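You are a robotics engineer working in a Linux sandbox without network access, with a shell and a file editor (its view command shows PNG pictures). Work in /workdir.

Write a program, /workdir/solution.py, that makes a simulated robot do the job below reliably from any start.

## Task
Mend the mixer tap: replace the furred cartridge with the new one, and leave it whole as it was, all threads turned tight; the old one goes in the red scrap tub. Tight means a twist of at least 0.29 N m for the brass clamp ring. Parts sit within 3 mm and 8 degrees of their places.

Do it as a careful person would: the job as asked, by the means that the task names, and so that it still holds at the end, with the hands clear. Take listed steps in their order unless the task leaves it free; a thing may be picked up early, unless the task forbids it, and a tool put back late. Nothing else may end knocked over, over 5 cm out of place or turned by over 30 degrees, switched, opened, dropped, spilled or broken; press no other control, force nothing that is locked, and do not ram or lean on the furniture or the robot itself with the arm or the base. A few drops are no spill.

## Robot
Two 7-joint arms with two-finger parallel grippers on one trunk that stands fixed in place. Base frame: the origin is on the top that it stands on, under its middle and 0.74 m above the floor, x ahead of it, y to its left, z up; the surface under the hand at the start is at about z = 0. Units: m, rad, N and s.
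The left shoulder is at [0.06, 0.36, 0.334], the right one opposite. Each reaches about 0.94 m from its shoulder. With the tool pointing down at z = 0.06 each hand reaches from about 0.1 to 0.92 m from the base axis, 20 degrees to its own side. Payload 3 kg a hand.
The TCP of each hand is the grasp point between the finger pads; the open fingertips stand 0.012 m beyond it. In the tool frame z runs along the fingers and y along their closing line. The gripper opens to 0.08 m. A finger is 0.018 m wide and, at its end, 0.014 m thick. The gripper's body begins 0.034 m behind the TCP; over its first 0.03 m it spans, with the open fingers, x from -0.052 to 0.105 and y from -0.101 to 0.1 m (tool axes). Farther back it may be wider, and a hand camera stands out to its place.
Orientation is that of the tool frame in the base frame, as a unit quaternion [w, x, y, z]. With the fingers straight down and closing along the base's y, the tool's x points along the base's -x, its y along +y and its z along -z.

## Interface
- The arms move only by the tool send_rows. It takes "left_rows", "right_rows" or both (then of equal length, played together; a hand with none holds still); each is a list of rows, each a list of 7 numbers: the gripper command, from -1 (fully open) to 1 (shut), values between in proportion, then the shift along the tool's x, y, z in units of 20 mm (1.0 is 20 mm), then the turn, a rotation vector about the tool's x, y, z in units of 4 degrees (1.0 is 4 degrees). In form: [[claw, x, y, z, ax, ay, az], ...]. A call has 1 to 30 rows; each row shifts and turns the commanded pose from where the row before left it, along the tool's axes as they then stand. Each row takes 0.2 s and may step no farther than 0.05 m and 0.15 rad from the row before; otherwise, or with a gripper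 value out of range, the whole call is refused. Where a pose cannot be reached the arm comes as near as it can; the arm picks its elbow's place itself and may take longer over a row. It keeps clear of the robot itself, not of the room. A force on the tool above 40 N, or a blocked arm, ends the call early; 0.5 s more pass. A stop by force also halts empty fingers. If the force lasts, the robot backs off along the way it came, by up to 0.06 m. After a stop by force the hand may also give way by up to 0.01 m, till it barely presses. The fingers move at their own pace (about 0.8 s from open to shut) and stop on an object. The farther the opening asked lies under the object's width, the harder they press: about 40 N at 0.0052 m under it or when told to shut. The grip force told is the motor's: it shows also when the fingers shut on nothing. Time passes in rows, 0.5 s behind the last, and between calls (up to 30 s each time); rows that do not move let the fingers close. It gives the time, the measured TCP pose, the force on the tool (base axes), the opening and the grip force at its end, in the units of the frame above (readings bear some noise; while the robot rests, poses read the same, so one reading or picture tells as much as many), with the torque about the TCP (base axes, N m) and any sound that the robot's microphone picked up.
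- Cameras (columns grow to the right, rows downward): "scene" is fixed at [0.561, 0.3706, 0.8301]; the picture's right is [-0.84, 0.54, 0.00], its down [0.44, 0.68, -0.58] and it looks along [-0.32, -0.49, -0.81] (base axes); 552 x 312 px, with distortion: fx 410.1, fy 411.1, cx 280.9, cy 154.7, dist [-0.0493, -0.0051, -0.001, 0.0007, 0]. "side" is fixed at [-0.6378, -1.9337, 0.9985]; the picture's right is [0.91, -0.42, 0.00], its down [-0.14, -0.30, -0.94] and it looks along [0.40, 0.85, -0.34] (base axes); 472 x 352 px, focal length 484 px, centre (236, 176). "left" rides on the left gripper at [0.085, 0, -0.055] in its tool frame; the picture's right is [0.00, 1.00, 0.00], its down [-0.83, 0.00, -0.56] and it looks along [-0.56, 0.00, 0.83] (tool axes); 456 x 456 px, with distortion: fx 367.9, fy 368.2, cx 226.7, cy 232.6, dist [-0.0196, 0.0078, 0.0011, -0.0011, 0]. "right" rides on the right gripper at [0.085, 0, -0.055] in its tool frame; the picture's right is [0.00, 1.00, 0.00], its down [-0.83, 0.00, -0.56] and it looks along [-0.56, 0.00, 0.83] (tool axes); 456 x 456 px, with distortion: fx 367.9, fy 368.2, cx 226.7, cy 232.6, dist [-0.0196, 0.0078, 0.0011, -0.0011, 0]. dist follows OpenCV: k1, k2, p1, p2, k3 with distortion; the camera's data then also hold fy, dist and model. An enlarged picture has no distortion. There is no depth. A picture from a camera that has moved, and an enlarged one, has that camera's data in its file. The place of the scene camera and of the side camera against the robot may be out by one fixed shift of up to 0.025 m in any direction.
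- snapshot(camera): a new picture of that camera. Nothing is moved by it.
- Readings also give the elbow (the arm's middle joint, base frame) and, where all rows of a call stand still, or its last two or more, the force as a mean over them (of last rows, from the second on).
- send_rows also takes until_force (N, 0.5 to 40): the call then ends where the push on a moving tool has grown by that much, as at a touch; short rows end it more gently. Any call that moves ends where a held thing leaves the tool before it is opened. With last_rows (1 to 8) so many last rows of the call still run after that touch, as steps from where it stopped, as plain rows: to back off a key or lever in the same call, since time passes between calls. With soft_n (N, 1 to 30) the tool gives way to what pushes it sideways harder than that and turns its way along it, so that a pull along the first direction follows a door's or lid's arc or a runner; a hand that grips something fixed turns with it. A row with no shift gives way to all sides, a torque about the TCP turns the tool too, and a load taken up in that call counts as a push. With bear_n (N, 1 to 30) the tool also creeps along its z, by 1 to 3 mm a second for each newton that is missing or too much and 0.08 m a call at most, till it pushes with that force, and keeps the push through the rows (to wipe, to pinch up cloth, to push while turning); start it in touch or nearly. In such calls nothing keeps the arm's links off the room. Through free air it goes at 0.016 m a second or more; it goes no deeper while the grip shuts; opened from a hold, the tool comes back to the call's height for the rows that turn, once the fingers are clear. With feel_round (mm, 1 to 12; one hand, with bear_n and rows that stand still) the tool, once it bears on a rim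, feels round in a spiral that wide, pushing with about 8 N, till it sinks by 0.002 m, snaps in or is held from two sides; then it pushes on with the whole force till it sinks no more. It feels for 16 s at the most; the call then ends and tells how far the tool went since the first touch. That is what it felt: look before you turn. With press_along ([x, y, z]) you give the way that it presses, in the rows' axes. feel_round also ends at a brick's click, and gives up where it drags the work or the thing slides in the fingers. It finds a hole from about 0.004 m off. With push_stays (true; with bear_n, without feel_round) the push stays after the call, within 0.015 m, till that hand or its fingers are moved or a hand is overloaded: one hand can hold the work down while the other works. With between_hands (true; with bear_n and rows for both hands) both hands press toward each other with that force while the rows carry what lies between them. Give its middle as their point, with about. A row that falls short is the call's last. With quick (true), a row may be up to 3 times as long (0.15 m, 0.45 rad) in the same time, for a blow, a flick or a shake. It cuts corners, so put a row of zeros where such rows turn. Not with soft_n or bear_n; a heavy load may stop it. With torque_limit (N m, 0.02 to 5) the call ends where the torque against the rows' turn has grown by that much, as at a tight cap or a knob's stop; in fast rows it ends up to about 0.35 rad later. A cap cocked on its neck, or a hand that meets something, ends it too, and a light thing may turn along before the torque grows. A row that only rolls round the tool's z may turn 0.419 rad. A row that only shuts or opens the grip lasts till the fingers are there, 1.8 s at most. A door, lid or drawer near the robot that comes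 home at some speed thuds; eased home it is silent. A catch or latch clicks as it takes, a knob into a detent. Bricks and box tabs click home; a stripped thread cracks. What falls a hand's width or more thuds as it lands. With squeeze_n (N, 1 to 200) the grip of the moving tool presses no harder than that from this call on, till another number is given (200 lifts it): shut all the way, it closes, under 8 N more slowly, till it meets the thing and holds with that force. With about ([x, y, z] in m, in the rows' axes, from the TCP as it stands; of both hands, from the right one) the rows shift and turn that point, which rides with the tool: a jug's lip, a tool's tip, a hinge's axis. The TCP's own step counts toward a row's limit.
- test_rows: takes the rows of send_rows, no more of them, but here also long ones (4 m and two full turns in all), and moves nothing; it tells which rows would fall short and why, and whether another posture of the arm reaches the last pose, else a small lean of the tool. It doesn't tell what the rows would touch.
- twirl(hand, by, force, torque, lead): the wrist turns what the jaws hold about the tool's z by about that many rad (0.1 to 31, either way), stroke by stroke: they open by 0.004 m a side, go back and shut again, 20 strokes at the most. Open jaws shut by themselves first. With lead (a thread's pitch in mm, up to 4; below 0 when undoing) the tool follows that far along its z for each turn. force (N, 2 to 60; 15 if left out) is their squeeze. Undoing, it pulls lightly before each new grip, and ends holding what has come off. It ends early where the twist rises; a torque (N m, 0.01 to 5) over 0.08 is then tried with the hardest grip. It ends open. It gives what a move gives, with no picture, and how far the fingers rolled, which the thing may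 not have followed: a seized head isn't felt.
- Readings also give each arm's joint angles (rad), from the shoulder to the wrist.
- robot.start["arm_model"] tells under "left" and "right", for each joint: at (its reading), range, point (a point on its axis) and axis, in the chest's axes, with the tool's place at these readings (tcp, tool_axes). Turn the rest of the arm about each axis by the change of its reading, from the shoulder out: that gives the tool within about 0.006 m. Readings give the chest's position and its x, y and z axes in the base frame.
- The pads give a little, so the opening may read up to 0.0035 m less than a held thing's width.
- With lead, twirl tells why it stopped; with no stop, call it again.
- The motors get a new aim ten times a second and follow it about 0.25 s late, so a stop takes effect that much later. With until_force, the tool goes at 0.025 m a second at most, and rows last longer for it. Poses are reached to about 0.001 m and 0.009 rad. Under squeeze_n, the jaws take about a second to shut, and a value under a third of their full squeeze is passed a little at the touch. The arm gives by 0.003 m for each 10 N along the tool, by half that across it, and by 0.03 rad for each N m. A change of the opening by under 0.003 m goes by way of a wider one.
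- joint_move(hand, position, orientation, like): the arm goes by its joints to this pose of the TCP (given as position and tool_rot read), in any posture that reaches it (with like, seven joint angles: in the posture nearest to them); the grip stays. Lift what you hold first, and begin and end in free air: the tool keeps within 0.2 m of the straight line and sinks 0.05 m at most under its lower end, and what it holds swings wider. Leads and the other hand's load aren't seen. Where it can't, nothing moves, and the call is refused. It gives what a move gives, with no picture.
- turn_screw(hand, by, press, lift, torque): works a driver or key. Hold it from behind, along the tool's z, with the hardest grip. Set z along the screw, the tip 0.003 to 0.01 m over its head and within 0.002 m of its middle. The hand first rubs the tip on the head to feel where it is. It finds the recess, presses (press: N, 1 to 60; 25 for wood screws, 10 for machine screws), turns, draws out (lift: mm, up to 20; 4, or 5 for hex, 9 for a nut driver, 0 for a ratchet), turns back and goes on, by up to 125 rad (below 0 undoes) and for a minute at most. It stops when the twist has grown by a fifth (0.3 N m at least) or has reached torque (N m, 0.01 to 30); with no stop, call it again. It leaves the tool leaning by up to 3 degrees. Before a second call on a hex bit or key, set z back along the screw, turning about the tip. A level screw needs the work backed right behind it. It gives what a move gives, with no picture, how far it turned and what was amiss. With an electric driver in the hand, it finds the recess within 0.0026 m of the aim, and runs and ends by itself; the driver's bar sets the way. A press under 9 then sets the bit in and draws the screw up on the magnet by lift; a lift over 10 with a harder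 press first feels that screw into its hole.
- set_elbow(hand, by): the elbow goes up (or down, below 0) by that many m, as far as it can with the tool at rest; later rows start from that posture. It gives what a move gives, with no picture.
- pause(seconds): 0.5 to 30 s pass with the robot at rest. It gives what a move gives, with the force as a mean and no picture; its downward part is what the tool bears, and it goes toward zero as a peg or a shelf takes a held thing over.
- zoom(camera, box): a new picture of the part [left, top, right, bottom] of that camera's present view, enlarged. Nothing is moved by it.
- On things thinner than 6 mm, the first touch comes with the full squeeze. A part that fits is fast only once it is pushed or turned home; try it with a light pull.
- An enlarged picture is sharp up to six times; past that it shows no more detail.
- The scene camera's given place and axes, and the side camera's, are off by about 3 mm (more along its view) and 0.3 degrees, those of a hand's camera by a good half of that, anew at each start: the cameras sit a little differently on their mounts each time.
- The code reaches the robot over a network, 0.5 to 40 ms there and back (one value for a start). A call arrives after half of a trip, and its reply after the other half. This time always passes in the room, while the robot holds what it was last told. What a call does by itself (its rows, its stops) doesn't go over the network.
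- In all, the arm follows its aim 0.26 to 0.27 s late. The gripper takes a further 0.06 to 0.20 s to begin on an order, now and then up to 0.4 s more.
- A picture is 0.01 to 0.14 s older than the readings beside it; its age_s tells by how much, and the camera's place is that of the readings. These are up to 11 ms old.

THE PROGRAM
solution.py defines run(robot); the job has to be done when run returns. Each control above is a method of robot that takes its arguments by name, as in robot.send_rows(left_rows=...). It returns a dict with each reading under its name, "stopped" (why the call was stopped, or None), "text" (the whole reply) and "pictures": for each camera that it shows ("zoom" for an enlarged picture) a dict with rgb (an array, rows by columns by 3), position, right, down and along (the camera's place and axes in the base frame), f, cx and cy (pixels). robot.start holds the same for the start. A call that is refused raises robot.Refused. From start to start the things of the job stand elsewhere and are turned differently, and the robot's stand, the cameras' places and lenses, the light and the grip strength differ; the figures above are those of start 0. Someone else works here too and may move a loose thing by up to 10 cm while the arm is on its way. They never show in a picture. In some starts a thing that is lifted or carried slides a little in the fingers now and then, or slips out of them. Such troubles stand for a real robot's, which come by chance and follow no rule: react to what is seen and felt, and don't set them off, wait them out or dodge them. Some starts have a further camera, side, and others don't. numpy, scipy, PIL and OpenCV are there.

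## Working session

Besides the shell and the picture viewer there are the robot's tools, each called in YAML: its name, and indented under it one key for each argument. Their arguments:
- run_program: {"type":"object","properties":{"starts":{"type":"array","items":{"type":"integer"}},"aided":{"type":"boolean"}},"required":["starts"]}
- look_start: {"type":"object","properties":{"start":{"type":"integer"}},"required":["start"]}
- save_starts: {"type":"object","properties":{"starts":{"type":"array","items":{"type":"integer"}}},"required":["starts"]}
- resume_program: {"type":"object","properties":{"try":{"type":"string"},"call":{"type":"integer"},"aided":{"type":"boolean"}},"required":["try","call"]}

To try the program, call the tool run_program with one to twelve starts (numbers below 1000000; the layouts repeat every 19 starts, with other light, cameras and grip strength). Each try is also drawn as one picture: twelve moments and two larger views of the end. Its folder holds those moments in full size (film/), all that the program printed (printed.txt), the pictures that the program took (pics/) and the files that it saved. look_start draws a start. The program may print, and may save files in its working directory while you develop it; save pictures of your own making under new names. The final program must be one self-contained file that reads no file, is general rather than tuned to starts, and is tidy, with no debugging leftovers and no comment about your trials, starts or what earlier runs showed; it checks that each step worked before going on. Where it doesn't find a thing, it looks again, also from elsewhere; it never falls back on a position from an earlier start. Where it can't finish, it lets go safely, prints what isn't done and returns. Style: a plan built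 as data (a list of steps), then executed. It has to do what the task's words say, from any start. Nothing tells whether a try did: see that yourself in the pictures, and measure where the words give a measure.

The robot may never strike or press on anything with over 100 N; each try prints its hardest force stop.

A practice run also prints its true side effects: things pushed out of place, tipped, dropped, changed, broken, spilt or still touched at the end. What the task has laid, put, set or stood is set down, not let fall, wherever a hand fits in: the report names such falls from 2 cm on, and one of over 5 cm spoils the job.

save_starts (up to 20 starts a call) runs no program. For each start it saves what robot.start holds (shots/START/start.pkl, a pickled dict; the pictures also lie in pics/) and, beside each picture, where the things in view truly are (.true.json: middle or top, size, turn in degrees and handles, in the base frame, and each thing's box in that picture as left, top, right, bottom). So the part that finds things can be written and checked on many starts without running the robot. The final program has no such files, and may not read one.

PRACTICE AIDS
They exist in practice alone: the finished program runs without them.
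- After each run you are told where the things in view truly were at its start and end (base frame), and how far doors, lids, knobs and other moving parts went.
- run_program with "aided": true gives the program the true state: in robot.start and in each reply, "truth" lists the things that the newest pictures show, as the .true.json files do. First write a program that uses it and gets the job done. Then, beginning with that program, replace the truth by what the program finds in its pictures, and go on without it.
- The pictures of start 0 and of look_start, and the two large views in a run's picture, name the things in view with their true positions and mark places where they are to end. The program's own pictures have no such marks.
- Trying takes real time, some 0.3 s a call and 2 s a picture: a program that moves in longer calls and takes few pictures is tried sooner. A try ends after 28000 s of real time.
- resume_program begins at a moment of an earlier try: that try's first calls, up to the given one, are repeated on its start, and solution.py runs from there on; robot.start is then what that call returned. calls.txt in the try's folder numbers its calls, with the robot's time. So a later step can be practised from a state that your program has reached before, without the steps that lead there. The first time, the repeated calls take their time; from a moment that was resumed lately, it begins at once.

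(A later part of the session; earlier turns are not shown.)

```bash
cd /workdir; cat src/40_parts.py src/50_room.py
```

```text
# ---------------------------------------------------------------- the parts

class Shape:
    """A turned body and the edges that show on it. All is given in mm, with the middle of the foot as the origin.

    The section is a closed list of (radius, height), the circles are (radius, height, x, y), the lines pairs of points,
    and the flanks, whose outline shows from the side, pairs of (radius, height).
    """

    def __init__(self, section, circles=(), lines=(), flanks=()):
        self.section = np.zeros((400, 160), np.uint8)
        cv2.fillPoly(self.section, [np.int32(np.round(4 * np.array(section) + (0, 20)))], 1)
        self.flanks = flanks
        self.fixed = [self.line(*ends) for ends in lines]
        for radius, height, *middle in circles:
            around = np.array([[*heading(angle), 0.0] for angle in range(0, 360, 15 if middle else 5)])
            self.fixed.append((radius * around + [*(middle or (0, 0)), height], np.cross(UP, around)))
        self.points = np.concatenate([points for points, _ in self.fixed]) / 1000

    @staticmethod
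    def line(start, end):
        along = np.subtract(end, start)
        points = np.linspace(start, end, int(np.clip(norm(along), 5, 24)) + 4)[2:-2]
        return points, np.tile(along / norm(along), (len(points), 1))

    def edges(self, eye):
        """The points (m) and the tangents of the edges that an eye sees."""
        found = list(self.fixed)
        for flank, side in product(self.flanks, (1, -1)):
            angle = bearing(eye) + side * np.degrees(np.arccos(min(flank[0][0] / 1000 / norm(eye[:2]), 1.0)))
            found.append(self.line(*([*(radius * heading(angle)), height] for radius, height in flank)))
        points, tangents = map(np.concatenate, zip(*found))
        seen = self.in_sight(points / 1000, eye)
        return points[seen] / 1000, tangents[seen]

    def in_sight(self, points, eye):
        """Which points the body does not hide from an eye."""
        rays = (eye - points) / np.linalg.norm(eye - points, axis=1, keepdims=True)
        way = 4000 * (points[:, None] + rays[:, None] * np.arange(0.0025, 0.07, 0.001)[:, None])
        rows = np.clip(way[..., 2] + 20.5, 0, 399).astype(int)
        columns = np.clip(np.hypot(way[..., 0], way[..., 1]) + 0.5, 0, 159).astype(int)
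        return ~self.section[rows, columns].any(axis=1)


@dataclass(eq=False)
class Hold:
    """A place where the fingers can take a part."""
    width: float                    # between the fingers
    height: float                   # of the TCP
    ahead: float = 0.0              # how far the TCP is from the part's spot
    play: float = 90.0              # how far the fingers may be turned from square
    spare: float = 0.024            # how much wider they are opened
    turn: float = 0.0               # the hand's yaw less the spot's, when the fingers are square

    def pose(self, spot, yaw, pitch=0.0):
        z = spot[2] + max(self.height, least_height(pitch))
        return pose_at(spot[:2] + self.ahead * heading(spot[3]), z, yaw, pitch)

    def square_yaw(self, spot, near):
        return wrap(spot[3] + self.turn, near, 180) if self.play < 90 else near


@dataclass(eq=False)
class Lie:
    """A way in which a part lies on the table. The part's spot is the point of the table under its middle.

    A hand that has the yaw of a fallen part's spot turns it toward upright by pitching.
    """
    shape: Shape
    holds: list                     # the proper one first, then those for tight places
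    angles: tuple = (0, 0, 0)       # how the part is turned: about its own axis, then about x, then about y
    middle: tuple = (0.0, 0.0)      # how far along its axis the middle is, and how high over the table
    tips: tuple = ()                # the hand's pitch before and after each of the turns that stand it up
    favour: float = 0.0             # what its fit to a picture counts more than those of the other lies

    @property
    def directed(self):
        return self.holds[0].play < 90

    @cached_property
    def turn(self):
        return Rotation.from_euler("zxy", self.angles, degrees=True).as_matrix()

    @property
    def sideways(self):
        return abs(self.turn[2, 2]) < 0.5

    def frame(self, spot):
        """The part's axes and the middle of its foot."""
        turn = turn_z(spot[3]) @ self.turn
        return turn, spot[:3] + self.middle[1] * UP - self.middle[0] * turn[:, 2]

    def points(self, points, spot):
        turn, foot = self.frame(spot)
        return np.asarray(points) @ turn.T + foot

    def hinders(self, hold, spot, yaw, pitch):
        """Whether other places of the part than the hold are in the way of a leaning hand."""
        pose = hold.pose(spot, hold.square_yaw(spot, yaw), pitch)
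        x, y, z = ((self.points(self.shape.points, spot) - pose[:3]) @ axes(pose)).T
        return np.any((z < -0.031) & (x > -0.055) | (z < 0.012) & (abs(x) < 0.009) & (abs(y) > hold.width / 2 + 0.002))


CARTRIDGE_BODY = [(0, 0), (17, 0), (17, 38), (11.5, 40), (11.5, 57), (4, 57), (4, 71), (0, 71)]
LEVER_HUB = [(0, 0), (20.3, 0), (20.3, 22), (0, 25)]
DOME_SHELL = [(25, 1), (27, 1), (27, 22), (23, 32), (14, 35), (14, 33), (22, 30), (25, 20)]
STOP_RING_BODY = [(13, 2), (17.5, 2), (17.5, 9.5), (13, 9.5)]
CLAMP_RING_BODY = [(21, 0.5), (23.5, 0.5), (23.5, 16.5), (13, 16.5), (13, 14), (21, 14)]
HUB_TOP = 0.0263
MOUTH = 0.103
LUG = np.array([0.0195, 0.0, 0.036])
CHROME, RED, BRASS, BLUE, FUR = (0.125, -0.13), (1.1, -0.19), (0.35, -0.88), (-0.21, 0.37), (0.27, -0.42)
QUARTER_TURN, TOPPLE, STEEP_TOPPLE = (-25, 57), (0, 50), (0, 60)


def round_holds(width, height):
    return [Hold(width, height), Hold(width, height, spare=0.01)]


def cartridge_lies():
    upright = Shape(CARTRIDGE_BODY, [(17, 1.9), (17.4, 12.5), (17.2, 38), (12, 40.3), (11.6, 57.7)])
    lying = Shape(CARTRIDGE_BODY, [(17, 0.5), (17.2, 38), (11.8, 57.5)],
                  [((-3, 0, 73), (3, 0, 73)), ((0, -3, 73), (0, 3, 73))],
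                  [((17.4, 0), (17.4, 38)), ((12, 40), (12, 57)), ((5.4, 58), (5.4, 72))])
    holds = [Hold(0.034, 0.018, 0.011, 15), Hold(0.034, 0.018, 0.011, 0, 0.01), Hold(0.024, 0.018, -0.018, 0, 0.01),
             Hold(0.01, 0.018, -0.038, 20, 0.014)]
    return [Lie(upright, [Hold(0.024, 0.052), Hold(0.01, 0.073)]),
            Lie(lying, holds, (0, 0, -90), (0.033, 0.017), [QUARTER_TURN])]


def cartridge_leans():
    """The ways in which a cartridge rests askew in the mouth of the tap. Their spot is in the middle of the mouth."""
    shape, leans = cartridge_lies()[1].shape, []
    for tilt in range(30, 80, 12):
        (cos, sin), (width, along) = heading(tilt), (0.024, 0.05) if tilt < 50 else (0.034, 0.025)
        hold = Hold(width, along * cos + 0.017 * sin + 0.004, (0.014 - along) * sin, 60, 0.04)
        leans.append(Lie(shape, [hold], (0, 0, -tilt), (0.014, 0.014 * cos + 0.017 * sin), [QUARTER_TURN]))
    return leans


def lever_lies():
    upright = Shape(LEVER_HUB, [(20.7, 1.7), (20.8, 23.2), (2.8, 26.3, -4, 5), (2.8, 26.3, -4, -5)],
                    [((22, y, 25.5), (84, y, 32)) for y in (-9.3, 9.3)])
    socket = [(5, 5, 0), (-5, 5, 0), (-5, -5, 0), (5, -5, 0), (5, 5, 0)]
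    inverted = Shape(LEVER_HUB, [(21, 0)], [((22, y, 15), (87, y, 28)) for y in (-9.3, 9.3)] + list(zip(socket, socket[1:])))
    lies = [Lie(upright, [Hold(0.042, 0.0145, play=35), Hold(0.019, 0.024, 0.05, 0, 0.012)]),
            Lie(inverted, [Hold(0.042, 0.0285, 0.0, 0, 0.034), Hold(0.042, 0.0285, spare=0.014)],
                (90, -4.2, 180), (0.0, 0.026), [QUARTER_TURN, TOPPLE])]
    for side in (1, -1):
        edges = [((22, -9 * side, low), (87, -9 * side, high)) for low, high in ((15, 28), (25.5, 32))]
        lying = Shape(LEVER_HUB, [(21, 0), (20.5, 24)], edges, [((21, 0), (21, 23))])
        lies.append(Lie(lying, [Hold(0.042, 0.024, 0.01, 0, 0.034), Hold(0.025, 0.028, 0.0, 20, 0.02, 90)],
                        (97.6 * side, 0, -90), (0.012, 0.021), [TOPPLE]))
    return lies


def dome_lies():
    upright = Shape(DOME_SHELL, [(27.6, 2.6), (27.8, 22.3), (23.6, 32.8), (13.4, 35.8)])
    inverted = Shape(DOME_SHELL, [(28.4, 3), (25.5, 3), (20.7, 33), (13.5, 34)])
    on_edge = Shape(DOME_SHELL, [(28.1, 1), (25.5, 1), (23.8, 33)], flanks=[((28.1, 1), (28.1, 22)), ((28.1, 22), (23.8, 33))])
    return [Lie(upright, round_holds(0.054, 0.019)),
            Lie(inverted, round_holds(0.054, 0.024), (0, 0, 180), (0.0, 0.034), [QUARTER_TURN, STEEP_TOPPLE]),
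            Lie(on_edge, [Hold(0.054, 0.029, 0.005, 10)], (0, 0, -104), (0.017, 0.027), [STEEP_TOPPLE])]


def stop_ring_lies():
    upright = Shape(STOP_RING_BODY, [(17.9, 2.1), (17.9, 10.4), (12.4, 10.1), (12.5, 2.8)])
    on_edge = Shape(STOP_RING_BODY, [(17.9, 1.2), (17.9, 10.2)], flanks=[((17.9, 1), (17.9, 10.4))])
    return [Lie(upright, round_holds(0.035, 0.0135)),
            Lie(on_edge, [Hold(0.035, 0.021, 0.0, 10), Hold(0.009, 0.028, 0.0, 30, 0.024, 90)],
                (0, 0, -90), (0.0057, 0.0178), [TOPPLE])]


def clamp_ring_lies():
    upright = Shape(CLAMP_RING_BODY, [(24, 0.5), (24.5, 17), (12.7, 17.4), (12.9, 13.9)])
    inverted = Shape(CLAMP_RING_BODY, [(24, 0.3), (20.6, 0.3), (20.6, 13.5), (12.8, 13.7)])
    on_edge = Shape(CLAMP_RING_BODY, [(24, 0.3), (24, 16.7), (20.6, 0.3), (12.8, 16.7)], flanks=[((24.2, 0), (24.2, 17))])
    return [Lie(upright, round_holds(0.047, 0.0165)),
            Lie(inverted, round_holds(0.047, 0.017), (0, 0, 180), (0.0, 0.0165), [QUARTER_TURN, TOPPLE], favour=0.12),
            Lie(on_edge, [Hold(0.047, 0.026, 0.0, 10), Hold(0.016, 0.04, 0.0, 30, 0.024, 90)],
                (0, 0, -90), (0.008, 0.024), [TOPPLE])]


@dataclass(eq=False)
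class Part:
    """A part of the tap. Its spot is [x, y, z, yaw]; the yaw points along the handle or at the lug."""
    name: str
    lies: list          # the ways in which it can lie, upright first
    colour: tuple       # its tint against the table's
    face: tuple         # the inner radius, outer radius and height of what is seen from above
    radius: float
    height: float
    seat: float         # the height of its foot in the tap
    snaps: bool = False
    threaded: bool = False
    keyed: bool = False
    handle: float = 0.0
    bore: float = 0.0   # the width of the hole in its top
    leans: tuple = ()   # the ways in which it can rest askew on the tap
    place: str = "tap"
    spot: np.ndarray = None
    misses: int = 0     # how often it has been looked for in vain

    def __post_init__(self):
        self.lie = self.upright = self.lies[0]
        self.hold = self.upright.holds[0]
        self.width, self.grip = self.hold.width, self.hold.height

    @property
    def fallen(self):
        return self.lie is not self.upright

    def outline(self, spot):
        """Points that span the part's underside."""
        rims = [[*(self.radius * heading(angle)), z] for angle in range(0, 360, 30) for z in {0.0, self.fallen * self.height}]
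        handle = [[x, y, 0.01] for x in np.arange(0.03, self.handle + 0.005, 0.015) for y in (-0.01, 0.01)]
        points = self.lie.points([[0.0, 0.0, 0.0], *rims, *handle], spot)
        return np.c_[points[:, :2], np.maximum(points[:, 2], spot[2])]

    def rim(self, spot):
        """Points on the outer part of the upright part's face."""
        inner, outer, height = self.face
        radii = np.linspace(max(inner, 0.6 * outer), outer, 4)
        return placed([[*(radius * heading(angle)), height] for radius in radii for angle in range(0, 360, 10)], spot)

    def crest(self):
        """A few points on top of the part's round body."""
        own = self.lie.shape.points
        points = self.lie.points(own[np.hypot(own[:, 0], own[:, 1]) < self.radius + 0.002], self.spot)
        top = points[points[:, 2] > points[:, 2].max() - 0.0015]
        return (0.8 * top + 0.2 * top.mean(axis=0))[::1 + len(top) // 12]

    def block(self):
        ends = self.lie.points([(0, 0, 0), (max(self.handle - 0.015, 0), 0, self.height)], self.spot)
        return Block(*ends[:, :2], self.radius, ends[:, 2].max() + self.radius * norm(self.lie.turn[:2, 2]))


def make_parts():
    cartridge, leans = ((0.0, 0.016, 0.035), 0.02, 0.073, 0.081), cartridge_leans()
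    return {
        "lever": Part("lever", lever_lies(), CHROME, (0.0, 0.018, 0.024), 0.021, 0.034, 0.139,
                      snaps=True, keyed=True, handle=0.09),
        "dome": Part("chrome dome", dome_lies(), CHROME, (0.0, 0.024, 0.03), 0.027, 0.034, 0.103, snaps=True, bore=0.028),
        "stop ring": Part("red stop ring", stop_ring_lies(), RED, (0.013, 0.017, 0.009), 0.018, 0.009, 0.121),
        "clamp ring": Part("brass clamp ring", clamp_ring_lies(), BRASS, (0.014, 0.023, 0.016), 0.024, 0.016, 0.105,
                           threaded=True),
        "old cartridge": Part("furred cartridge", cartridge_lies(), FUR, *cartridge, leans=leans),
        "new cartridge": Part("new cartridge", cartridge_lies(), BLUE, *cartridge, leans=leans, keyed=True, place="table"),
    }


# ---------------------------------------------------------------- seeing the parts

def has_colour(rgb, colour, table_tint):
    """How well colours agree with a part's, from 0 to 1."""
    seen, colour = tint(rgb) - table_tint, np.array(colour) / norm(colour) ** 2
    along, across = seen @ colour, abs(seen @ (colour[1], -colour[0]))
    return (np.clip(2.5 * along - 0.75 - 2 * across, 0, 1) * (along < 3)).astype(np.float32)


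def is_table(rgb, table_tint):
    return np.linalg.norm(tint(rgb) - table_tint, axis=-1) < 0.06


def likely_places(view, part, table_tint, anyhow=False):
    """The places on the table where a view shows a ring or disc of the part's size and colour, the likeliest first.

    If the part may lie anyhow, a small patch of its colour will do.
    """
    step, (inner, outer, height) = 0.0015, part.face
    grid = patch(view.on_level(view.middle, height)[0], 1.1 * view.eye[2], step)
    rgb = view.colours(grid, cv2.GaussianBlur(view.rgb, (0, 0), 0.7))
    own, table = has_colour(rgb, part.colour, table_tint), np.float32(is_table(rgb, table_tint))
    radius = np.linalg.norm(patch((0, 0, 0), part.radius + 0.018, step), axis=-1)
    face, hole, core, outside = (zone / max(zone.sum(), 1) for zone in (
        (radius >= inner) & (radius <= outer), radius < inner - 0.004, radius < 0.011, radius > part.radius + 0.008))
    score = np.max([cv2.filter2D(own, -1, zone - outside) for zone in [face - 0.5 * hole] + anyhow * [0.8 * core]], axis=0)
    score *= view.shows(grid, 8) * (0.6 + 0.4 * cv2.filter2D(table, -1, outside))
    return [grid[tuple(index)] * (1, 1, 0) for index in peaks(score, 0.33, 21, 8)]


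def fit_edges(view, shape, frame, spans):
    """Moves a shape within the given spans until its edges lie on those of the picture.

    frame(state) gives the shape's axes and origin. Gives the state and the share of the edges that are seen.
    """
    image = np.log(cv2.GaussianBlur(view.rgb, (0, 0), 0.8) + 20)
    spans, state = np.array(spans, float), np.zeros(len(spans))
< truncated lines 290-334 >
...([[[x, y, 0.0725] for y in np.linspace(-0.0032, 0.0032, 17)] for x in np.arange(0.0028, 0.0058, 0.0001)])

    def straightness(yaw):
        profile = view.colours(placed(strip, changed(spot, yaw=yaw)), image).mean(axis=1)
        return np.linalg.norm(profile[2:] - profile[:-2], axis=-1).max()

    def standing_out(yaw):
        if not shape.in_sight(turn_z(yaw)[None] @ LUG, view.eye - spot[:3])[0]:
            return 0.05
        lug, *sides = (view.colours(placed(patch(LUG, 0.0008, 0.0004), changed(spot, yaw=yaw + turn))).mean(axis=(0, 1))
                       for turn in (0, 24, -24))
        return min(min(blueness(side) - blueness(lug), log_rgb(lug).min() - log_rgb(side).min()) for side in sides)

    sides = np.array([straightness(yaw) for yaw in range(360)]).reshape(4, 90).sum(axis=0)
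    return float(max(ndimage.gaussian_filter1d(sides, 2, mode="wrap").argmax() + np.arange(0, 360, 90), key=standing_out))


def lever_by_dots(view, place):
    """The spot of a lever that stands near a place, as the dots on its hub tell it; None if they are not seen."""
    dots = find_dots(view, place + HUB_TOP * UP, 0.012)
    if dots is None:
        return None
    yaw = bearing(dots[1] - dots[0]) - 90
    return np.r_[dots.mean(axis=0)[:2] - DOTS[0, 0] * heading(yaw), place[2], yaw]


def measure(view, part, lie, guess):
    """The spot of a part that lies in a given way near a guessed spot; None for a lever whose dots are not seen."""
    if lie is not part.upright:
        return fit_spot(view, lie, guess, 0.004, 5 * lie.directed)
    if part.handle:
        spot = lever_by_dots(view, guess[:3])
        return None if spot is None else fit_spot(view, lie, spot, 0.002, 8)
    spot = fit_spot(view, lie, guess, 0.005)
    return changed(spot, yaw=lug_yaw(view, lie.shape, spot)) if part.keyed else spot


def grain_of(view, blur):
    """The direction of a picture's edges, as vectors at twice their angle; blur is given in pixels."""
    image = np.log(cv2.GaussianBlur(view.rgb, (0, 0), 1.0) + 20)
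    grain = np.sum((np.gradient(image, axis=1) + 1j * np.gradient(image, axis=0)) ** 2, axis=-1)
    grain /= abs(grain) + 0.0008
    return cv2.GaussianBlur(np.dstack([grain.real, grain.imag]), (0, 0), blur)


def agreement(view, grain, lie, spot, shifts=np.zeros((1, 2)), every=1):
    """How well the edges of a lie run with the grain of a picture, when moved by each of the shifts (pixels)."""
    turn, origin = lie.frame(spot)
    points, tangents = (found[::every] for found in lie.shape.edges((view.eye - origin) @ turn))
    here, onward = (view.project((points + step * tangents) @ turn.T + origin) for step in (0.0, 1e-4))
    across = np.exp(2j * np.angle((onward - here) @ (1j, -1)))
    found = sample(grain, here + shifts[..., None, :], cv2.BORDER_CONSTANT)
    return np.tensordot(found, np.c_[across.real, across.imag]) / len(points)


def recognise(view, part, place):
    """The way in which a part lies near a place, in an enlarged view: a score from 0 to 1, the lie and the spot."""
    scale = view.focal[0] / norm(view.eye - place)
    coarse, fine = grain_of(view, 0.0012 * scale), grain_of(view, 0.0004 * scale)
    places = patch(place, 0.016 + part.handle / 2, 0.0025)
    shifts = view.project(places + 0.02 * UP) - view.project(place + 0.02 * UP)
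    fits = []
    for lie in part.lies:
        yaws = part.spot[3] + np.arange(-180, 180, 4) if lie.directed else [part.spot[3]]
        scores = np.array([agreement(view, coarse, lie, np.r_[place, yaw], shifts, 3) for yaw in yaws])
        for yaw, *index in peaks(scores, 0.85 * scores.max(), 3, 4):
            if (spot := measure(view, part, lie, np.r_[places[tuple(index)], yaws[yaw]])) is not None:
                unturned = 0.015 * (heading(spot[3]) @ heading(part.spot[3]) - 1)
                fits.append((agreement(view, fine, lie, spot)[0] + lie.favour + unturned, lie, spot))
    return max(fits, key=lambda fit: fit[0], default=(0.0, None, None))


def recognise_lean(view, part, seat, table_tint):
    """The lie and the spot of a part that rests askew in the tap; None if it fits better upright, or is not there."""
    grain = grain_of(view, 0.0012 * view.focal[0] / norm(view.eye - seat[:3]))
    spine = np.linspace(0.014, 0.054, 20)[:, None] * UP
    fits = [(agreement(view, grain, part.upright, seat)[0], None)]
    for lie, yaw in product(part.leans, range(0, 360, 5)):
        spot = changed(seat, z=MOUTH, yaw=yaw)
        if has_colour(view.colours(lie.points(spine, spot)), part.colour, table_tint).mean() > 0.85:
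            fits.append((agreement(view, grain, lie, spot)[0], (lie, spot)))
    return max(fits, key=lambda fit: fit[0])[1]


def measure_in_hand(view, part, pose, foot, twist):
    """How far a held part has slid along the tool's x and z, and the share of its edges that are seen."""
    def frame(state):
        dx, dz, turn = np.r_[state, 0.0][:3]
        return axes(pose) @ DOWN @ turn_z(twist + turn), pose[:3] + axes(pose) @ (foot + (dx, 0.0, dz))

    state, seen = fit_edges(view, part.upright.shape, frame, [0.005, 0.011] + [6] * bool(part.handle))
    return np.array([state[0], 0.0, state[1]]), seen


def measure_on_tap(view, part, seat):
    """How high over its seat a part is found on the tap's axis, and the share of its edges that are seen."""
    def frame(rise, state):
        return turn_z(seat[3]), seat[:3] + (state[0], state[1], rise + state[2])

    fits = [(rise, *fit_edges(view, part.upright.shape, partial(frame, rise), (0.0006, 0.0006, 0.007))) for rise in (0, 0.01, 0.02, 0.03)]
    rise, state, seen = max(fits, key=lambda fit: fit[2] - 2 * fit[0])
    return rise + state[2], seen

# ---------------------------------------------------------------- the room

@dataclass
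class Block:
    """An upright obstacle: all that is within a radius of a line on the table, up to a height."""
    start: np.ndarray
    end: np.ndarray
    radius: float
    top: float

    def distance(self, points):
        return distance_to_line(points[..., :2], self.start, self.end) - self.radius

    def hides(self, points, eye):
        """Which points on the table an eye cannot see for this block."""
        rise = min(self.top / eye[2], 1.0)
        far = points[..., :2] + (eye[:2] - points[..., :2]) * rise
        return np.any([distance_to_line(on, points[..., :2], far) < self.radius + 0.012
                       for on in np.linspace(self.start, self.end, 4)], axis=0)


def distance_to_line(points, start, end):
    (x, y), (dx, dy) = (np.moveaxis(vectors, -1, 0) for vectors in (points - start, end - start))
    share = np.clip((x * dx + y * dy) / (dx * dx + dy * dy + 1e-12), 0, 1)
    return np.hypot(x - share * dx, y - share * dy)


@cache
def hand_points(gap):
    """Points of the tool frame that span the underside of the gripper, its camera, its fingers and the wrist."""
    span = np.linspace(-0.101, 0.101, 16)
    palm = [[x, y, z] for x, z in ((-0.033, -0.052), (-0.024, -0.035), (-0.008, -0.035), (0.008, -0.035), (0.024, -0.035),
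                                   (0.033, -0.052), (0.033, -0.095)) for y in span]
    mount = [[x, y, -0.034] for x in np.linspace(-0.052, 0.105, 13) for y in np.linspace(-0.02, 0.02, 4)]
    camera = [[0.105, y, -0.08] for y in (-0.02, 0.0, 0.02)]
    fingers = [[x, side * (gap / 2 + y), z] for x in (-0.009, 0.0, 0.009) for side in (-1, 1)
               for y, z in ((0.0, 0.012), (0.014, 0.012), (0.02, -0.003), (0.026, -0.015))]
    flange = [[-0.055, y, z] for y in np.linspace(-0.06, 0.06, 5) for z in np.linspace(-0.09, -0.27, 7)]
    wrist = [[0.0, y, z] for y in (-0.13, -0.09, 0.09, 0.13) for z in np.linspace(-0.17, -0.27, 4)]
    return np.array(palm + mount + camera + fingers + flange + wrist)


def least_height(pitch):
    """How near the TCP of a pitched hand may come to the table."""
    cos, sin = heading(pitch)
    return 0.0015 + max(0.012 * cos + 0.009 * abs(sin), 0.052 * sin - 0.04 * cos)


class Room:
    """What stands on the table, as far as it has been seen."""
    CELL = 0.005

    def __init__(self, parts, shoulders, free_air):
        self.parts, self.free_air = parts, free_air
        self.tap = self.tub = None
        self.cells = patch((0.25, 0.0, 0.0), 0.7, self.CELL)
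        self.bare = np.zeros(self.cells.shape[:2], bool)
        self.from_bare = np.zeros(self.cells.shape[:2])
        self.from_edge = np.ones(self.cells.shape[:2])
        self.strange = np.zeros(self.cells.shape[:2])
        self.table_tint = None
        self.robot = [Block(at[:2] - (0.05, 0), at[:2], 0.12, 0.6) for at in shoulders]
        self.robot.append(Block(np.array([-0.12, 0.0]), np.array([0.01, 0.0]), 0.065, 0.3))

    def learn_table(self, views):
        ahead = patch((0.22, 0.0, 0.0), 0.14, 0.01)
        self.table_tint = np.median(np.concatenate([tint(v.colours(ahead))[v.shows(ahead)] for v in views]), axis=0)

    def chart(self, views):
        """Notes where the table is bare. All else that is not known counts as a slope that rises from its edge."""
        covered = np.zeros_like(self.bare)
        for view in views:
            pixels = view.project(self.cells) / view.size
            seen = view.shows(self.cells) & ((pixels[..., 1] < 0.69) | (abs(pixels[..., 0] - 0.5) < 0.27))
            table = is_table(view.colours(self.cells, cv2.GaussianBlur(view.rgb, (0, 0), 1.2)), self.table_tint)
            hidden = np.any([block.hides(self.cells, view.eye) for block in self.blocks() + self.robot], axis=0)
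            self.bare |= ndimage.binary_opening(seen & table & ~hidden, iterations=2)
            covered |= seen & ~table & ~hidden
        self.from_bare = ndimage.distance_transform_edt(~self.bare) * self.CELL
        self.find_edge()
        strange = ndimage.binary_closing(covered, iterations=3) & ~self.bare & (self.from_edge > 0.005)
        strange = ndimage.binary_opening(strange)
        depth = ndimage.distance_transform_edt(strange) * self.CELL
        self.strange = np.where(strange, np.minimum(0.06 + 1.5 * depth, 0.27), 0.0)

    def find_edge(self):
        """Notes the table's edge: a long straight border of the bare top, with free air and no wall beyond it."""
        hull = cv2.convexHull(np.float32(self.cells[self.bare][:, :2]))
        corners = cv2.approxPolyDP(hull, 0.006, True).reshape(-1, 2)
        for start, end in zip(corners, np.roll(corners, -1, axis=0)):
            inward = heading(bearing(end - start) + 90)
            straight = np.mean(self.from_bare[self.index(np.linspace(start, end, 50))] < 0.012) > 0.9
            if straight and norm(end - start) > 0.6 and (self.free_air[:2] - start) @ inward < 0:
                self.from_edge = (self.cells[..., :2] - start) @ inward

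    def avoid(self, place, radius):
        self.bare &= np.linalg.norm(self.cells[..., :2] - place[:2], axis=-1) > radius

    def index(self, points):
        index = np.round((points[..., :2] - self.cells[0, 0, :2]) / self.CELL).astype(int)
        return tuple(np.moveaxis(np.clip(index, 0, len(self.cells) - 1), -1, 0))

    def blocks(self, ignoring=()):
        """The known obstacles, but for those to be ignored: parts, "tap", "spout", "plate", the floor of the "tub"."""
        found = [part.block() for part in self.parts
                 if part.spot is not None and part.place not in ("hand", "lost") and part not in ignoring
                 and not (part.place == "tap" and "tap" in ignoring)]
        if self.tap is not None and "tap" not in ignoring:
            axis, spout, side = self.tap[:2], heading(self.tap[3]), heading(self.tap[3] + 90)
            found.append(Block(axis, axis, 0.029, 0.12))
            found += [Block(axis + across * side, axis + across * side + 0.105 * spout, 0.008, 0.096)
                      for across in (-0.008, 0.008) if "spout" not in ignoring]
            found += [Block(axis + along * spout - 0.06 * side, axis + along * spout + 0.06 * side, 0.024, 0.018)
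                      for along in (-0.038, 0.0, 0.038) if "plate" not in ignoring]
        if self.tub is not None:
            corners = placed([(-0.06, -0.045, 0), (0.06, -0.045, 0), (0.06, 0.045, 0), (-0.06, 0.045, 0)], self.tub)[:, :2]
            found += [Block(*wall, 0.007, TUB[2]) for wall in zip(corners, np.roll(corners, 1, axis=0))]
            if "tub" not in ignoring:
                found.append(Block(*placed([(-0.02, 0, 0), (0.02, 0, 0)], self.tub)[:, :2], 0.045, TUB_FLOOR))
        return found

    def ground(self, place):
        """What a thing at a place lies on, and the height of that."""
        for name, spot, size, height in (("plate", self.tap, PLATE, PLATE[2]), ("tub", self.tub, TUB, TUB_FLOOR)):
            if np.all(abs((place[:3] - spot[:3]) @ turn_z(spot[3]))[:2] < size[:2] / 2):
                return name, height
        return "table", 0.0

    def clearance(self, points, ignoring=()):
        """How far the points keep from what is known, and how deep they reach into what is not."""
        gaps = [np.maximum(block.distance(points), points[..., 2] - block.top).min() for block in self.blocks(ignoring)]
        return min(gaps, default=1.0), max(0.0, (self.strange[self.index(points)] - abs(points[..., 2])).max())

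    def from_robot(self, points):
        return min(block.distance(points).min() for block in self.robot)

    def admits(self, part, place):
        """Whether a part may have come to lie at a place. In falling, it may have pushed another one aside."""
        unlike = [other for other in self.parts if other.place == "table" and other.colour != part.colour]
        known, _ = self.clearance(place[None, :3] * (1, 1, 0), [part, *unlike, "spout", "plate", "tub"])
        charted = self.from_bare[self.index(place)] < 0.04 or self.ground(place)[0] == "tub"
        return known > 0 and (charted or norm(place[:2] - self.tap[:2]) < 0.2)

    def behind_tap(self, place, eye):
        """Whether an eye that looks toward a place sees the tap instead, or what lies on it."""
        return Block(self.tap[:2], self.tap[:2], 0.012, 0.16).hides(place + 0.02 * UP, eye)

    def credit(self, part, lie, spot):
        """What a fit counts more where the part is expected, and less where the tap's own chrome may deceive."""
        expected = lie is part.lie and norm(spot[:3] - part.spot[:3]) < 0.005
        x, y = (spot - self.tap)[:2] @ turn_z(self.tap[3])[:2, :2]
        at_tap = self.ground(spot)[0] == "plate" or (0 < x < 0.13 and abs(y) < 0.03)
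        return 0.06 * expected - 0.12 * (at_tap and part.colour == CHROME)

    def is_free(self, part, spot):
        """Whether a part can lie there, on bare table and with room for the fingers."""
        points = part.outline(spot) * (1, 1, 0)
        ring = spot[:2] + np.array([(part.radius + 0.02) * heading(angle) for angle in range(0, 360, 30)])
        return (self.bare[self.index(points)].all() and self.bare[self.index(ring)].all()
                and self.clearance(points, [part])[0] > 0.04)
```

```bash
cd /workdir; sed -n 285,340p src/40_parts.py; cat src/60_hand.py src/90_plan.py
```

```text
    frame(state) gives the shape's axes and origin. Gives the state and the share of the edges that are seen.
    """
    image = np.log(cv2.GaussianBlur(view.rgb, (0, 0), 0.8) + 20)
    spans, state = np.array(spans, float), np.zeros(len(spans))
    side = min(int(round(6000 ** (1 / len(spans)))) // 2, 10)
    grid = np.array(list(product(np.linspace(-1, 1, 2 * side + 1), repeat=len(spans))))
    offsets = np.arange(-160, 161) * 0.5

    def pixels(at, points):
        turn, origin = frame(at)
        return view.project(points @ turn.T + origin)

    for share in (1.0, 0.4, 0.15, 0.06):
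        turn, origin = frame(state)
        points, tangents = shape.edges((view.eye - origin) @ turn)
        shown = view.shows(points @ turn.T + origin, 4)
        if shown.sum() < 15:
            return state, 0.0
        points = points[shown]
        here = pixels(state, points)
        normals = (pixels(state, points + 1e-4 * tangents[shown]) - here)[:, ::-1] * (1, -1)
        normals /= np.linalg.norm(normals, axis=1, keepdims=True) + 1e-12
        slopes = np.array([np.sum((pixels(state + step, points) - here) * normals, axis=1) for step in np.diag(0.01 * spans)])
        across = sample(image, here[:, None] + offsets[:, None] * normals[:, None])
        strength = np.linalg.norm(ndimage.gaussian_filter1d(across, 1.5, axis=1, order=1), axis=-1)
        edges = strength / (strength + 0.03) * (strength / (ndimage.maximum_filter1d(strength, 9, axis=1) + 1e-9)) ** 2
        shifts = 200 * share * slopes
        blur = max(1.0, 0.4 * np.sqrt(np.mean(np.sum(shifts ** 2, axis=0))) / side)
        smooth = ndimage.gaussian_filter1d(edges, blur, axis=1)
        index = np.clip(np.round(grid @ shifts).astype(int) + 160, 0, 320)
        trials = state + grid * share * spans
        scores = smooth[np.arange(len(points)), index].mean(axis=1) * (1 - 0.03 * np.mean((trials / spans) ** 2, axis=1))
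        state = trials[scores.argmax()]
    found = ndimage.maximum_filter1d(edges, 7, axis=1)[np.arange(len(points)), index[scores.argmax()]]
    return state, float(np.mean(found > 0.2))


def fit_spot(view, lie, spot, shift, turn=0.0):
    """The spot near the given one where a part that lies in a given way fits a picture best."""
    def moved(state):
        return spot + (state[0], state[1], 0.0, state[2] if turn else 0.0)

    return moved(fit_edges(view, lie.shape, lambda state: lie.frame(moved(state)), [shift, shift] + [turn] * bool(turn))[0])


def lug_yaw(view, shape, spot):
    """Where a standing cartridge's lug points: square to a side of the stem, where something pale stands out."""
    image = np.log(cv2.GaussianBlur(view.rgb, (0, 0), 0.7) + 20)
    strip = np.array([[[x, y, 0.0725] for y in np.linspace(-0.0032, 0.0032, 17)] for x in np.arange(0.0028, 0.0058, 0.0001)])

    def straightness(yaw):
        profile = view.colours(placed(strip, changed(spot, yaw=yaw)), image).mean(axis=1)
        return np.linalg.norm(profile[2:] - profile[:-2], axis=-1).max()

    def standing_out(yaw):

# ---------------------------------------------------------------- moving and looking

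OVER_TAP = 0.2
HUBS = ((0.24, -0.1), (0.27, 0.02), (0.33, -0.15))
VIEWPOINTS = (((0.42, 0.36, 0.58), 0, 26), ((0.33, 0.12, 0.58), -45, 28), ((0.21, -0.08, 0.58), -80, 26),
              ((0.28, -0.16, 0.52), -70, 24), ((0.5, 0.05, 0.56), -35, 26))
ELBOW_SWING = 35.0
SLIGHT, DEEPEST = 0.02, 0.09        # intrusions into the room that is kept round unknown things


class Hand:
    """The working hand: it finds its way through the room, looks about and holds a part.

    The held part's spot is given in the tool frame, as its foot; its twist is its yaw less the hand's.
    It stands level when the hand has the pitch at which it was taken.
    """

    def __init__(self, robot, arm, room):
        self.robot, self.arm, self.room = robot, arm, room
        self.mount = np.zeros(6)
        self.held = None
        self.foot = np.zeros(3)
        self.twist = self.pitch = 0.0
        self.opening = 0.08
        self.failed_grips = []
        self.daring = DEEPEST   # how deep it may reach into the room that is kept round unknown things

    def points(self, poses):
        """Points that span the hand and its load, at each of these poses."""
        own = hand_points(self.opening)
        if self.held:
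            level = axes(pose_at((0, 0), 0, 0, self.pitch))
            own = np.r_[own, self.foot + self.held.outline(np.r_[0, 0, 0, self.twist]) @ level]
        return np.array([pose[:3] + own @ axes(pose).T for pose in poses])

    def pose_for(self, spot, yaw):
        """The pose at which the held part stands on a spot."""
        pose = pose_at(spot, spot[2], yaw, self.pitch)
        pose[:3] -= axes(pose) @ self.foot
        return pose

    def held_spot(self, pose):
        return np.r_[pose[:3] + axes(pose) @ self.foot, pose[3] + self.twist]

    def yaws(self, xy):
        """The yaws to try at a place, the easiest first."""
        natural = self.arm.natural_yaw(xy)
        return [natural + self.arm.outward * turn for turn in sorted(range(-150, 121, 10), key=lambda t: abs(t + 2))]

    def level_way(self, *poses):
        """These poses at the lowest common height at which the way through them is clear; None if there is none."""
        for z in sorted({max(least, *(pose[2] for pose in poses)) for least in (0.15, OVER_TAP, 0.26, 0.34)}):
            way = [changed(pose, z=z) for pose in poses]
            known, strange = self.room.clearance(self.points(subdivide(way, 0.015, 8)))
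            if known > 0.011 and (strange == 0 or z >= 0.26):
                return way
        return None

    def routes(self, goal):
        """Ways to a pose that clear the known obstacles: up, across (straight or by a hub) and down."""
        here = self.arm.aim
        if straight := self.level_way(here, goal):
            yield straight + [goal]
        for hub in HUBS:
            arrival, departure = (pose_at(hub, 0.0, pose[3]) for pose in (here, goal))
            if (first := self.level_way(here, arrival)) and (second := self.level_way(arrival, departure, goal)):
                yield first + second + [goal]

    def clear_choices(self, choices, ignoring):
        """The choices (lists of poses) that are clear. Last come those that are tight, near the unknown or failed before."""
        doubtful = []
        for choice in choices:
            known, strange = self.room.clearance(self.points(subdivide(choice, 0.02, 8)), ignoring)
            failed = sum(any(norm(pose[:3] - bad[:3]) < 0.006 and norm(pose[3:] - bad[3:]) < 6 for pose in choice)
                         for bad in self.failed_grips)
            if known > 0.01 and strange <= min(SLIGHT, self.daring) and not failed:
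                yield choice
            elif known > 0.002 and failed < 3 and strange <= self.daring:
                doubtful.append((strange + 5 * max(0.01 - known, 0) + 0.1 * failed, choice))
        yield from (choice for _, choice in sorted(doubtful, key=lambda entry: entry[0]))

    def find_way(self, choices, ignoring=()):
        """The first choice that is clear and in reach, and the route to it; None if there is none."""
        for choice in self.clear_choices(choices, ignoring):
            play = [changed(choice[-1], yaw=choice[-1][3] + turn) for turn in (4, -4)]
            near = norm(choice[0][:2] - self.arm.aim[:2]) < 0.004 and abs(choice[0][3] - self.arm.aim[3]) < 6
            for route in [[choice[0]]] if near else self.routes(choice[0]):
                if not self.arm.rehearse(route + choice[1:] + play)[1]:
                    return choice, route
        return None

    def go(self, choices, ignoring=(), purpose="there"):
        """Goes to the first pose of the first choice that can be carried out, and gives that choice."""
        choices = list(islice(self.clear_choices(choices, ignoring), 80))
        self.mend_posture()
        for attempt in range(3 if choices else 0):
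            way = self.find_way(choices, ignoring)
            if way and self.follow(way[1][:-1]) and self.descend(way[1][-1]):
                return way[0]
            if (attempt and not way) or not (self.go_to_hub() or way):
                break
        raise NoWay(f"no way {purpose}")

    def go_to_hub(self):
        for hub in HUBS:
            way = self.find_way([[pose_at(hub, 0.32, self.arm.natural_yaw(hub))]])
            if way and self.follow(way[1]):
                self.mend_posture(tolerance=0.0)
                return True
        return False

    def mend_posture(self, tolerance=0.5):
        """Brings the elbow back to its place if it has wandered off."""
        if self.arm.aim[2] >= OVER_TAP + 0.06:
            joints = self.arm.posture(self.arm.aim, ELBOW_SWING)
            if joints is not None and abs(joints - self.arm.read("joint angles")).max() > tolerance:
                self.arm.jump(self.arm.aim, joints)

    def follow(self, path, **options):
        """Goes along a path through free air. Tells whether all of it was in reach."""
        arrived = self.arm.move(*path, **options)
        self.check_hold()
        if self.arm.stopped and not arrived:
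            raise Trouble(self.arm.stopped)
        return arrived

    def intrusion(self, poses):
        """How deep the hand reaches into the room that is kept round unknown things."""
        return self.room.clearance(self.points(poses))[1]

    def leeway(self, poses):
        """How far the hand keeps from things, from the robot itself and from the limits of its reach."""
        points, stretches = self.points(poses), [self.arm.stretch(pose) for pose in poses]
        known, strange = self.room.clearance(points)
        return min(known, self.room.from_robot(points) + 0.01, min(stretches) - 0.27, 0.79 - max(stretches)) - strange

    def descend(self, goal):
        """Goes straight to a pose; by feel, if something unknown may be there. Tells whether it was in reach."""
        if self.intrusion([goal]) == 0:
            return self.follow([goal], step=0.025)
        if self.feel(goal, force=4, step=0.005):
            self.daring = max(self.intrusion([self.arm.aim]) - 0.01, 0.0)
            raise Trouble("the hand met something on its way down")
        return True

    def move(self, *path, **options):
        if not self.follow(path, **options):
            raise Trouble("a pose was out of reach")

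    def feel(self, goal, force=3.0, step=0.001):
        """Goes straight to a pose, or till a touch. Tells whether it touched."""
        arrived = self.arm.move(goal, step=step, until_force=force)
        self.check_hold()
        return not arrived

    def feel_down(self, z, **options):
        return self.feel(changed(self.arm.aim, z=z), **options)

    def bear(self, force):
        """Presses down for a moment, giving way to the sides."""
        self.arm.hold_still(7, bear_n=force, soft_n=1.5)
        self.arm.aim = self.arm.pose
        self.check_hold()

    def press_level(self):
        """Presses a part that hangs askew onto what is under it, till it sinks no more."""
        for _ in range(10):
            before = self.arm.pose[2]
            self.bear(7.0)
            if self.arm.pose[2] > before - 0.001:
                break

    def press_till_snap(self):
        for force in (14.0, 16.0, 20.0):
            if not self.arm.snapped:
                self.bear(force)

    def rise(self, z):
        if self.arm.aim[2] < z - 0.001:
            self.move(changed(self.arm.aim, z=min(z, self.arm.aim[2] + 0.012)), step=0.004)
            self.move(changed(self.arm.aim, z=z), step=0.015)

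    def open(self, gap):
        self.held, self.opening = None, min(gap, 0.08)
        self.arm.fingers(self.opening)

    def shut_on(self, width, gently=False):
        """Shuts the fingers, and tells whether they stand as wide as they should."""
        if gently:
            self.arm.fingers(0.0, squeeze=6)
            self.arm.hold_still(4)
        self.arm.fingers(0.0)
        return -0.0036 < self.arm.gap - width < 0.003

    def take_hold(self, part, width):
        pose = self.arm.pose
        self.held, self.opening, part.place, part.misses = part, width, "hand", 0
        self.foot = axes(pose).T @ (part.spot[:3] - pose[:3]) * (1, 0, 1)
        self.twist, self.pitch = wrap(part.spot[3] - pose[3]), round(self.arm.aim[4] / 5) * 5.0

    @property
    def holds_square(self):
        """Whether the held part is upright and gripped from straight above, at its proper place."""
        return not self.held.fallen and self.pitch == 0 and self.opening == self.held.width

    def check_hold(self):
        """Raises trouble if the fingers have closed on a thinner place of the held part, or on nothing."""
        part = self.held
        if part and self.arm.gap < self.opening - 0.005:
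            self.arm.hold_still(4)
            if self.arm.gap > 0.003:
                self.opening, self.foot = self.arm.gap, self.foot + (0.0, 0.0, 0.03)
                raise Trouble(f"the {part.name} has slid in the fingers")
            self.held, part.place, part.spot = None, "lost", self.held_spot(self.arm.pose) * (1, 1, 0, 1)
            raise Trouble(f"the {part.name} has left the fingers")

    def look_at_load(self):
        """Notes how the held part has slid and turned in the fingers. Tells whether it is still seen to hang straight."""
        if not self.holds_square:
            return False
        view = self.snapshot()
        self.check_hold()
        if self.held.handle:
            believed = self.held_spot(self.arm.pose)
            spot = lever_by_dots(self.zoom(view, believed[:3] + HUB_TOP * UP, 0.02), believed[:3])
            if spot is not None and abs(turn := wrap(spot[3] - believed[3])) > 2.5:
                self.twist += turn
        shift, seen = measure_in_hand(view, self.held, self.arm.pose, self.foot, self.twist)
        if seen > 0.7 and norm(shift) > 0.002:
            self.foot = self.foot + shift
        return seen > 0.6

    def snapshot(self):
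        self.arm.hold_still()
        return View(self.robot.snapshot(camera=self.arm.side)["pictures"][self.arm.side], self.mount)

    def zoom(self, view, point, radius):
        reply = self.robot.zoom(camera=self.arm.side, box=view.box_round(point, radius))
        return View(reply["pictures"]["zoom"], self.mount)

    def look_down_on(self, xy, height, turn=0.0):
        """A picture of a place on the table, from about that height."""
        def poses():
            for back, yaw in product((0.05, 0.15), self.yaws(xy)[:9:2]):
                pose = pose_at(np.asarray(xy)[:2] - back * heading(yaw + turn), height, yaw + turn, 24 - 100 * back)
                yield [np.r_[pose[:3] - axes(pose) @ CAMERA_AT, pose[3:]]]

        self.go(poses(), purpose="to a viewpoint")
        return self.snapshot()

    def look_from(self, eye, yaw, pitch):
        pose = pose_at(eye, eye[2], yaw, pitch)
        pose[:3] -= axes(pose) @ CAMERA_AT
        joints = self.arm.posture(pose, ELBOW_SWING)
        if self.arm.aim[2] < 0.3:
            self.go_to_hub()
        if joints is None or self.arm.aim[2] < 0.3 or not self.arm.jump(pose, joints):
            self.go([[pose]], purpose="to a viewpoint")
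        return self.snapshot()

    def views(self, near=None):
        """Pictures of the table, one by one: of a given place first, then from all viewpoints that are in reach."""
        looks = [] if near is None else [partial(self.look_down_on, near, 0.36), partial(self.look_down_on, near, 0.42, -60)]
        for look in looks + [partial(self.look_from, *viewpoint) for viewpoint in VIEWPOINTS]:
            try:
                yield look()
            except NoWay:
                continue


# ---------------------------------------------------------------- the plan

PLAN = [
    ("move the other arm out of the way", Job.make_room, None),
    ("find the tap, the tub and the new cartridge", Job.survey, None),
    ("take off the lever", Job.take_off, "lever"),
    ("take off the chrome dome", Job.take_off, "dome"),
    ("take off the red stop ring", Job.take_off, "stop ring"),
    ("unscrew the brass clamp ring", Job.unscrew, "clamp ring"),
    ("put the furred cartridge in the scrap tub", Job.scrap, "old cartridge"),
    ("look at the new cartridge", Job.find, "new cartridge"),
    ("fit the new cartridge", Job.fit, "new cartridge"),
    ("set the brass clamp ring on its thread", Job.fit, "clamp ring"),
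    ("tighten the brass clamp ring", Job.tighten, "clamp ring"),
    ("fit the red stop ring", Job.fit, "stop ring"),
    ("fit the chrome dome", Job.fit, "dome"),
    ("fit the lever", Job.fit, "lever"),
    ("take the hand away", Job.clear_hands, None),
]
ATTEMPTS, DEAD_ENDS = 12, 3


def carry_out(job, action, part=None):
    """Does one step, trying again after trouble. Tells whether it worked."""
    troubles = []
    while len(troubles) < ATTEMPTS and sum(isinstance(trouble, NoWay) for trouble in troubles) < DEAD_ENDS:
        try:
            if troubles:
                job.back_off()
                job.put_aside(but=job.parts.get(part))
            action(job, job.parts[part]) if part else action(job)
            return True
        except Exception as trouble:
            print(f"  {trouble}")
            troubles.append(trouble)
    return False


def run(robot):
    job = Job(robot)
    for number, (name, action, part) in enumerate(PLAN):
        print(name)
        if not carry_out(job, action, part):
            carry_out(job, Job.clear_hands)
            print("Not done: " + "; ".join(step[0] for step in PLAN[number:]))
            return
    print("The tap is mended.")
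```

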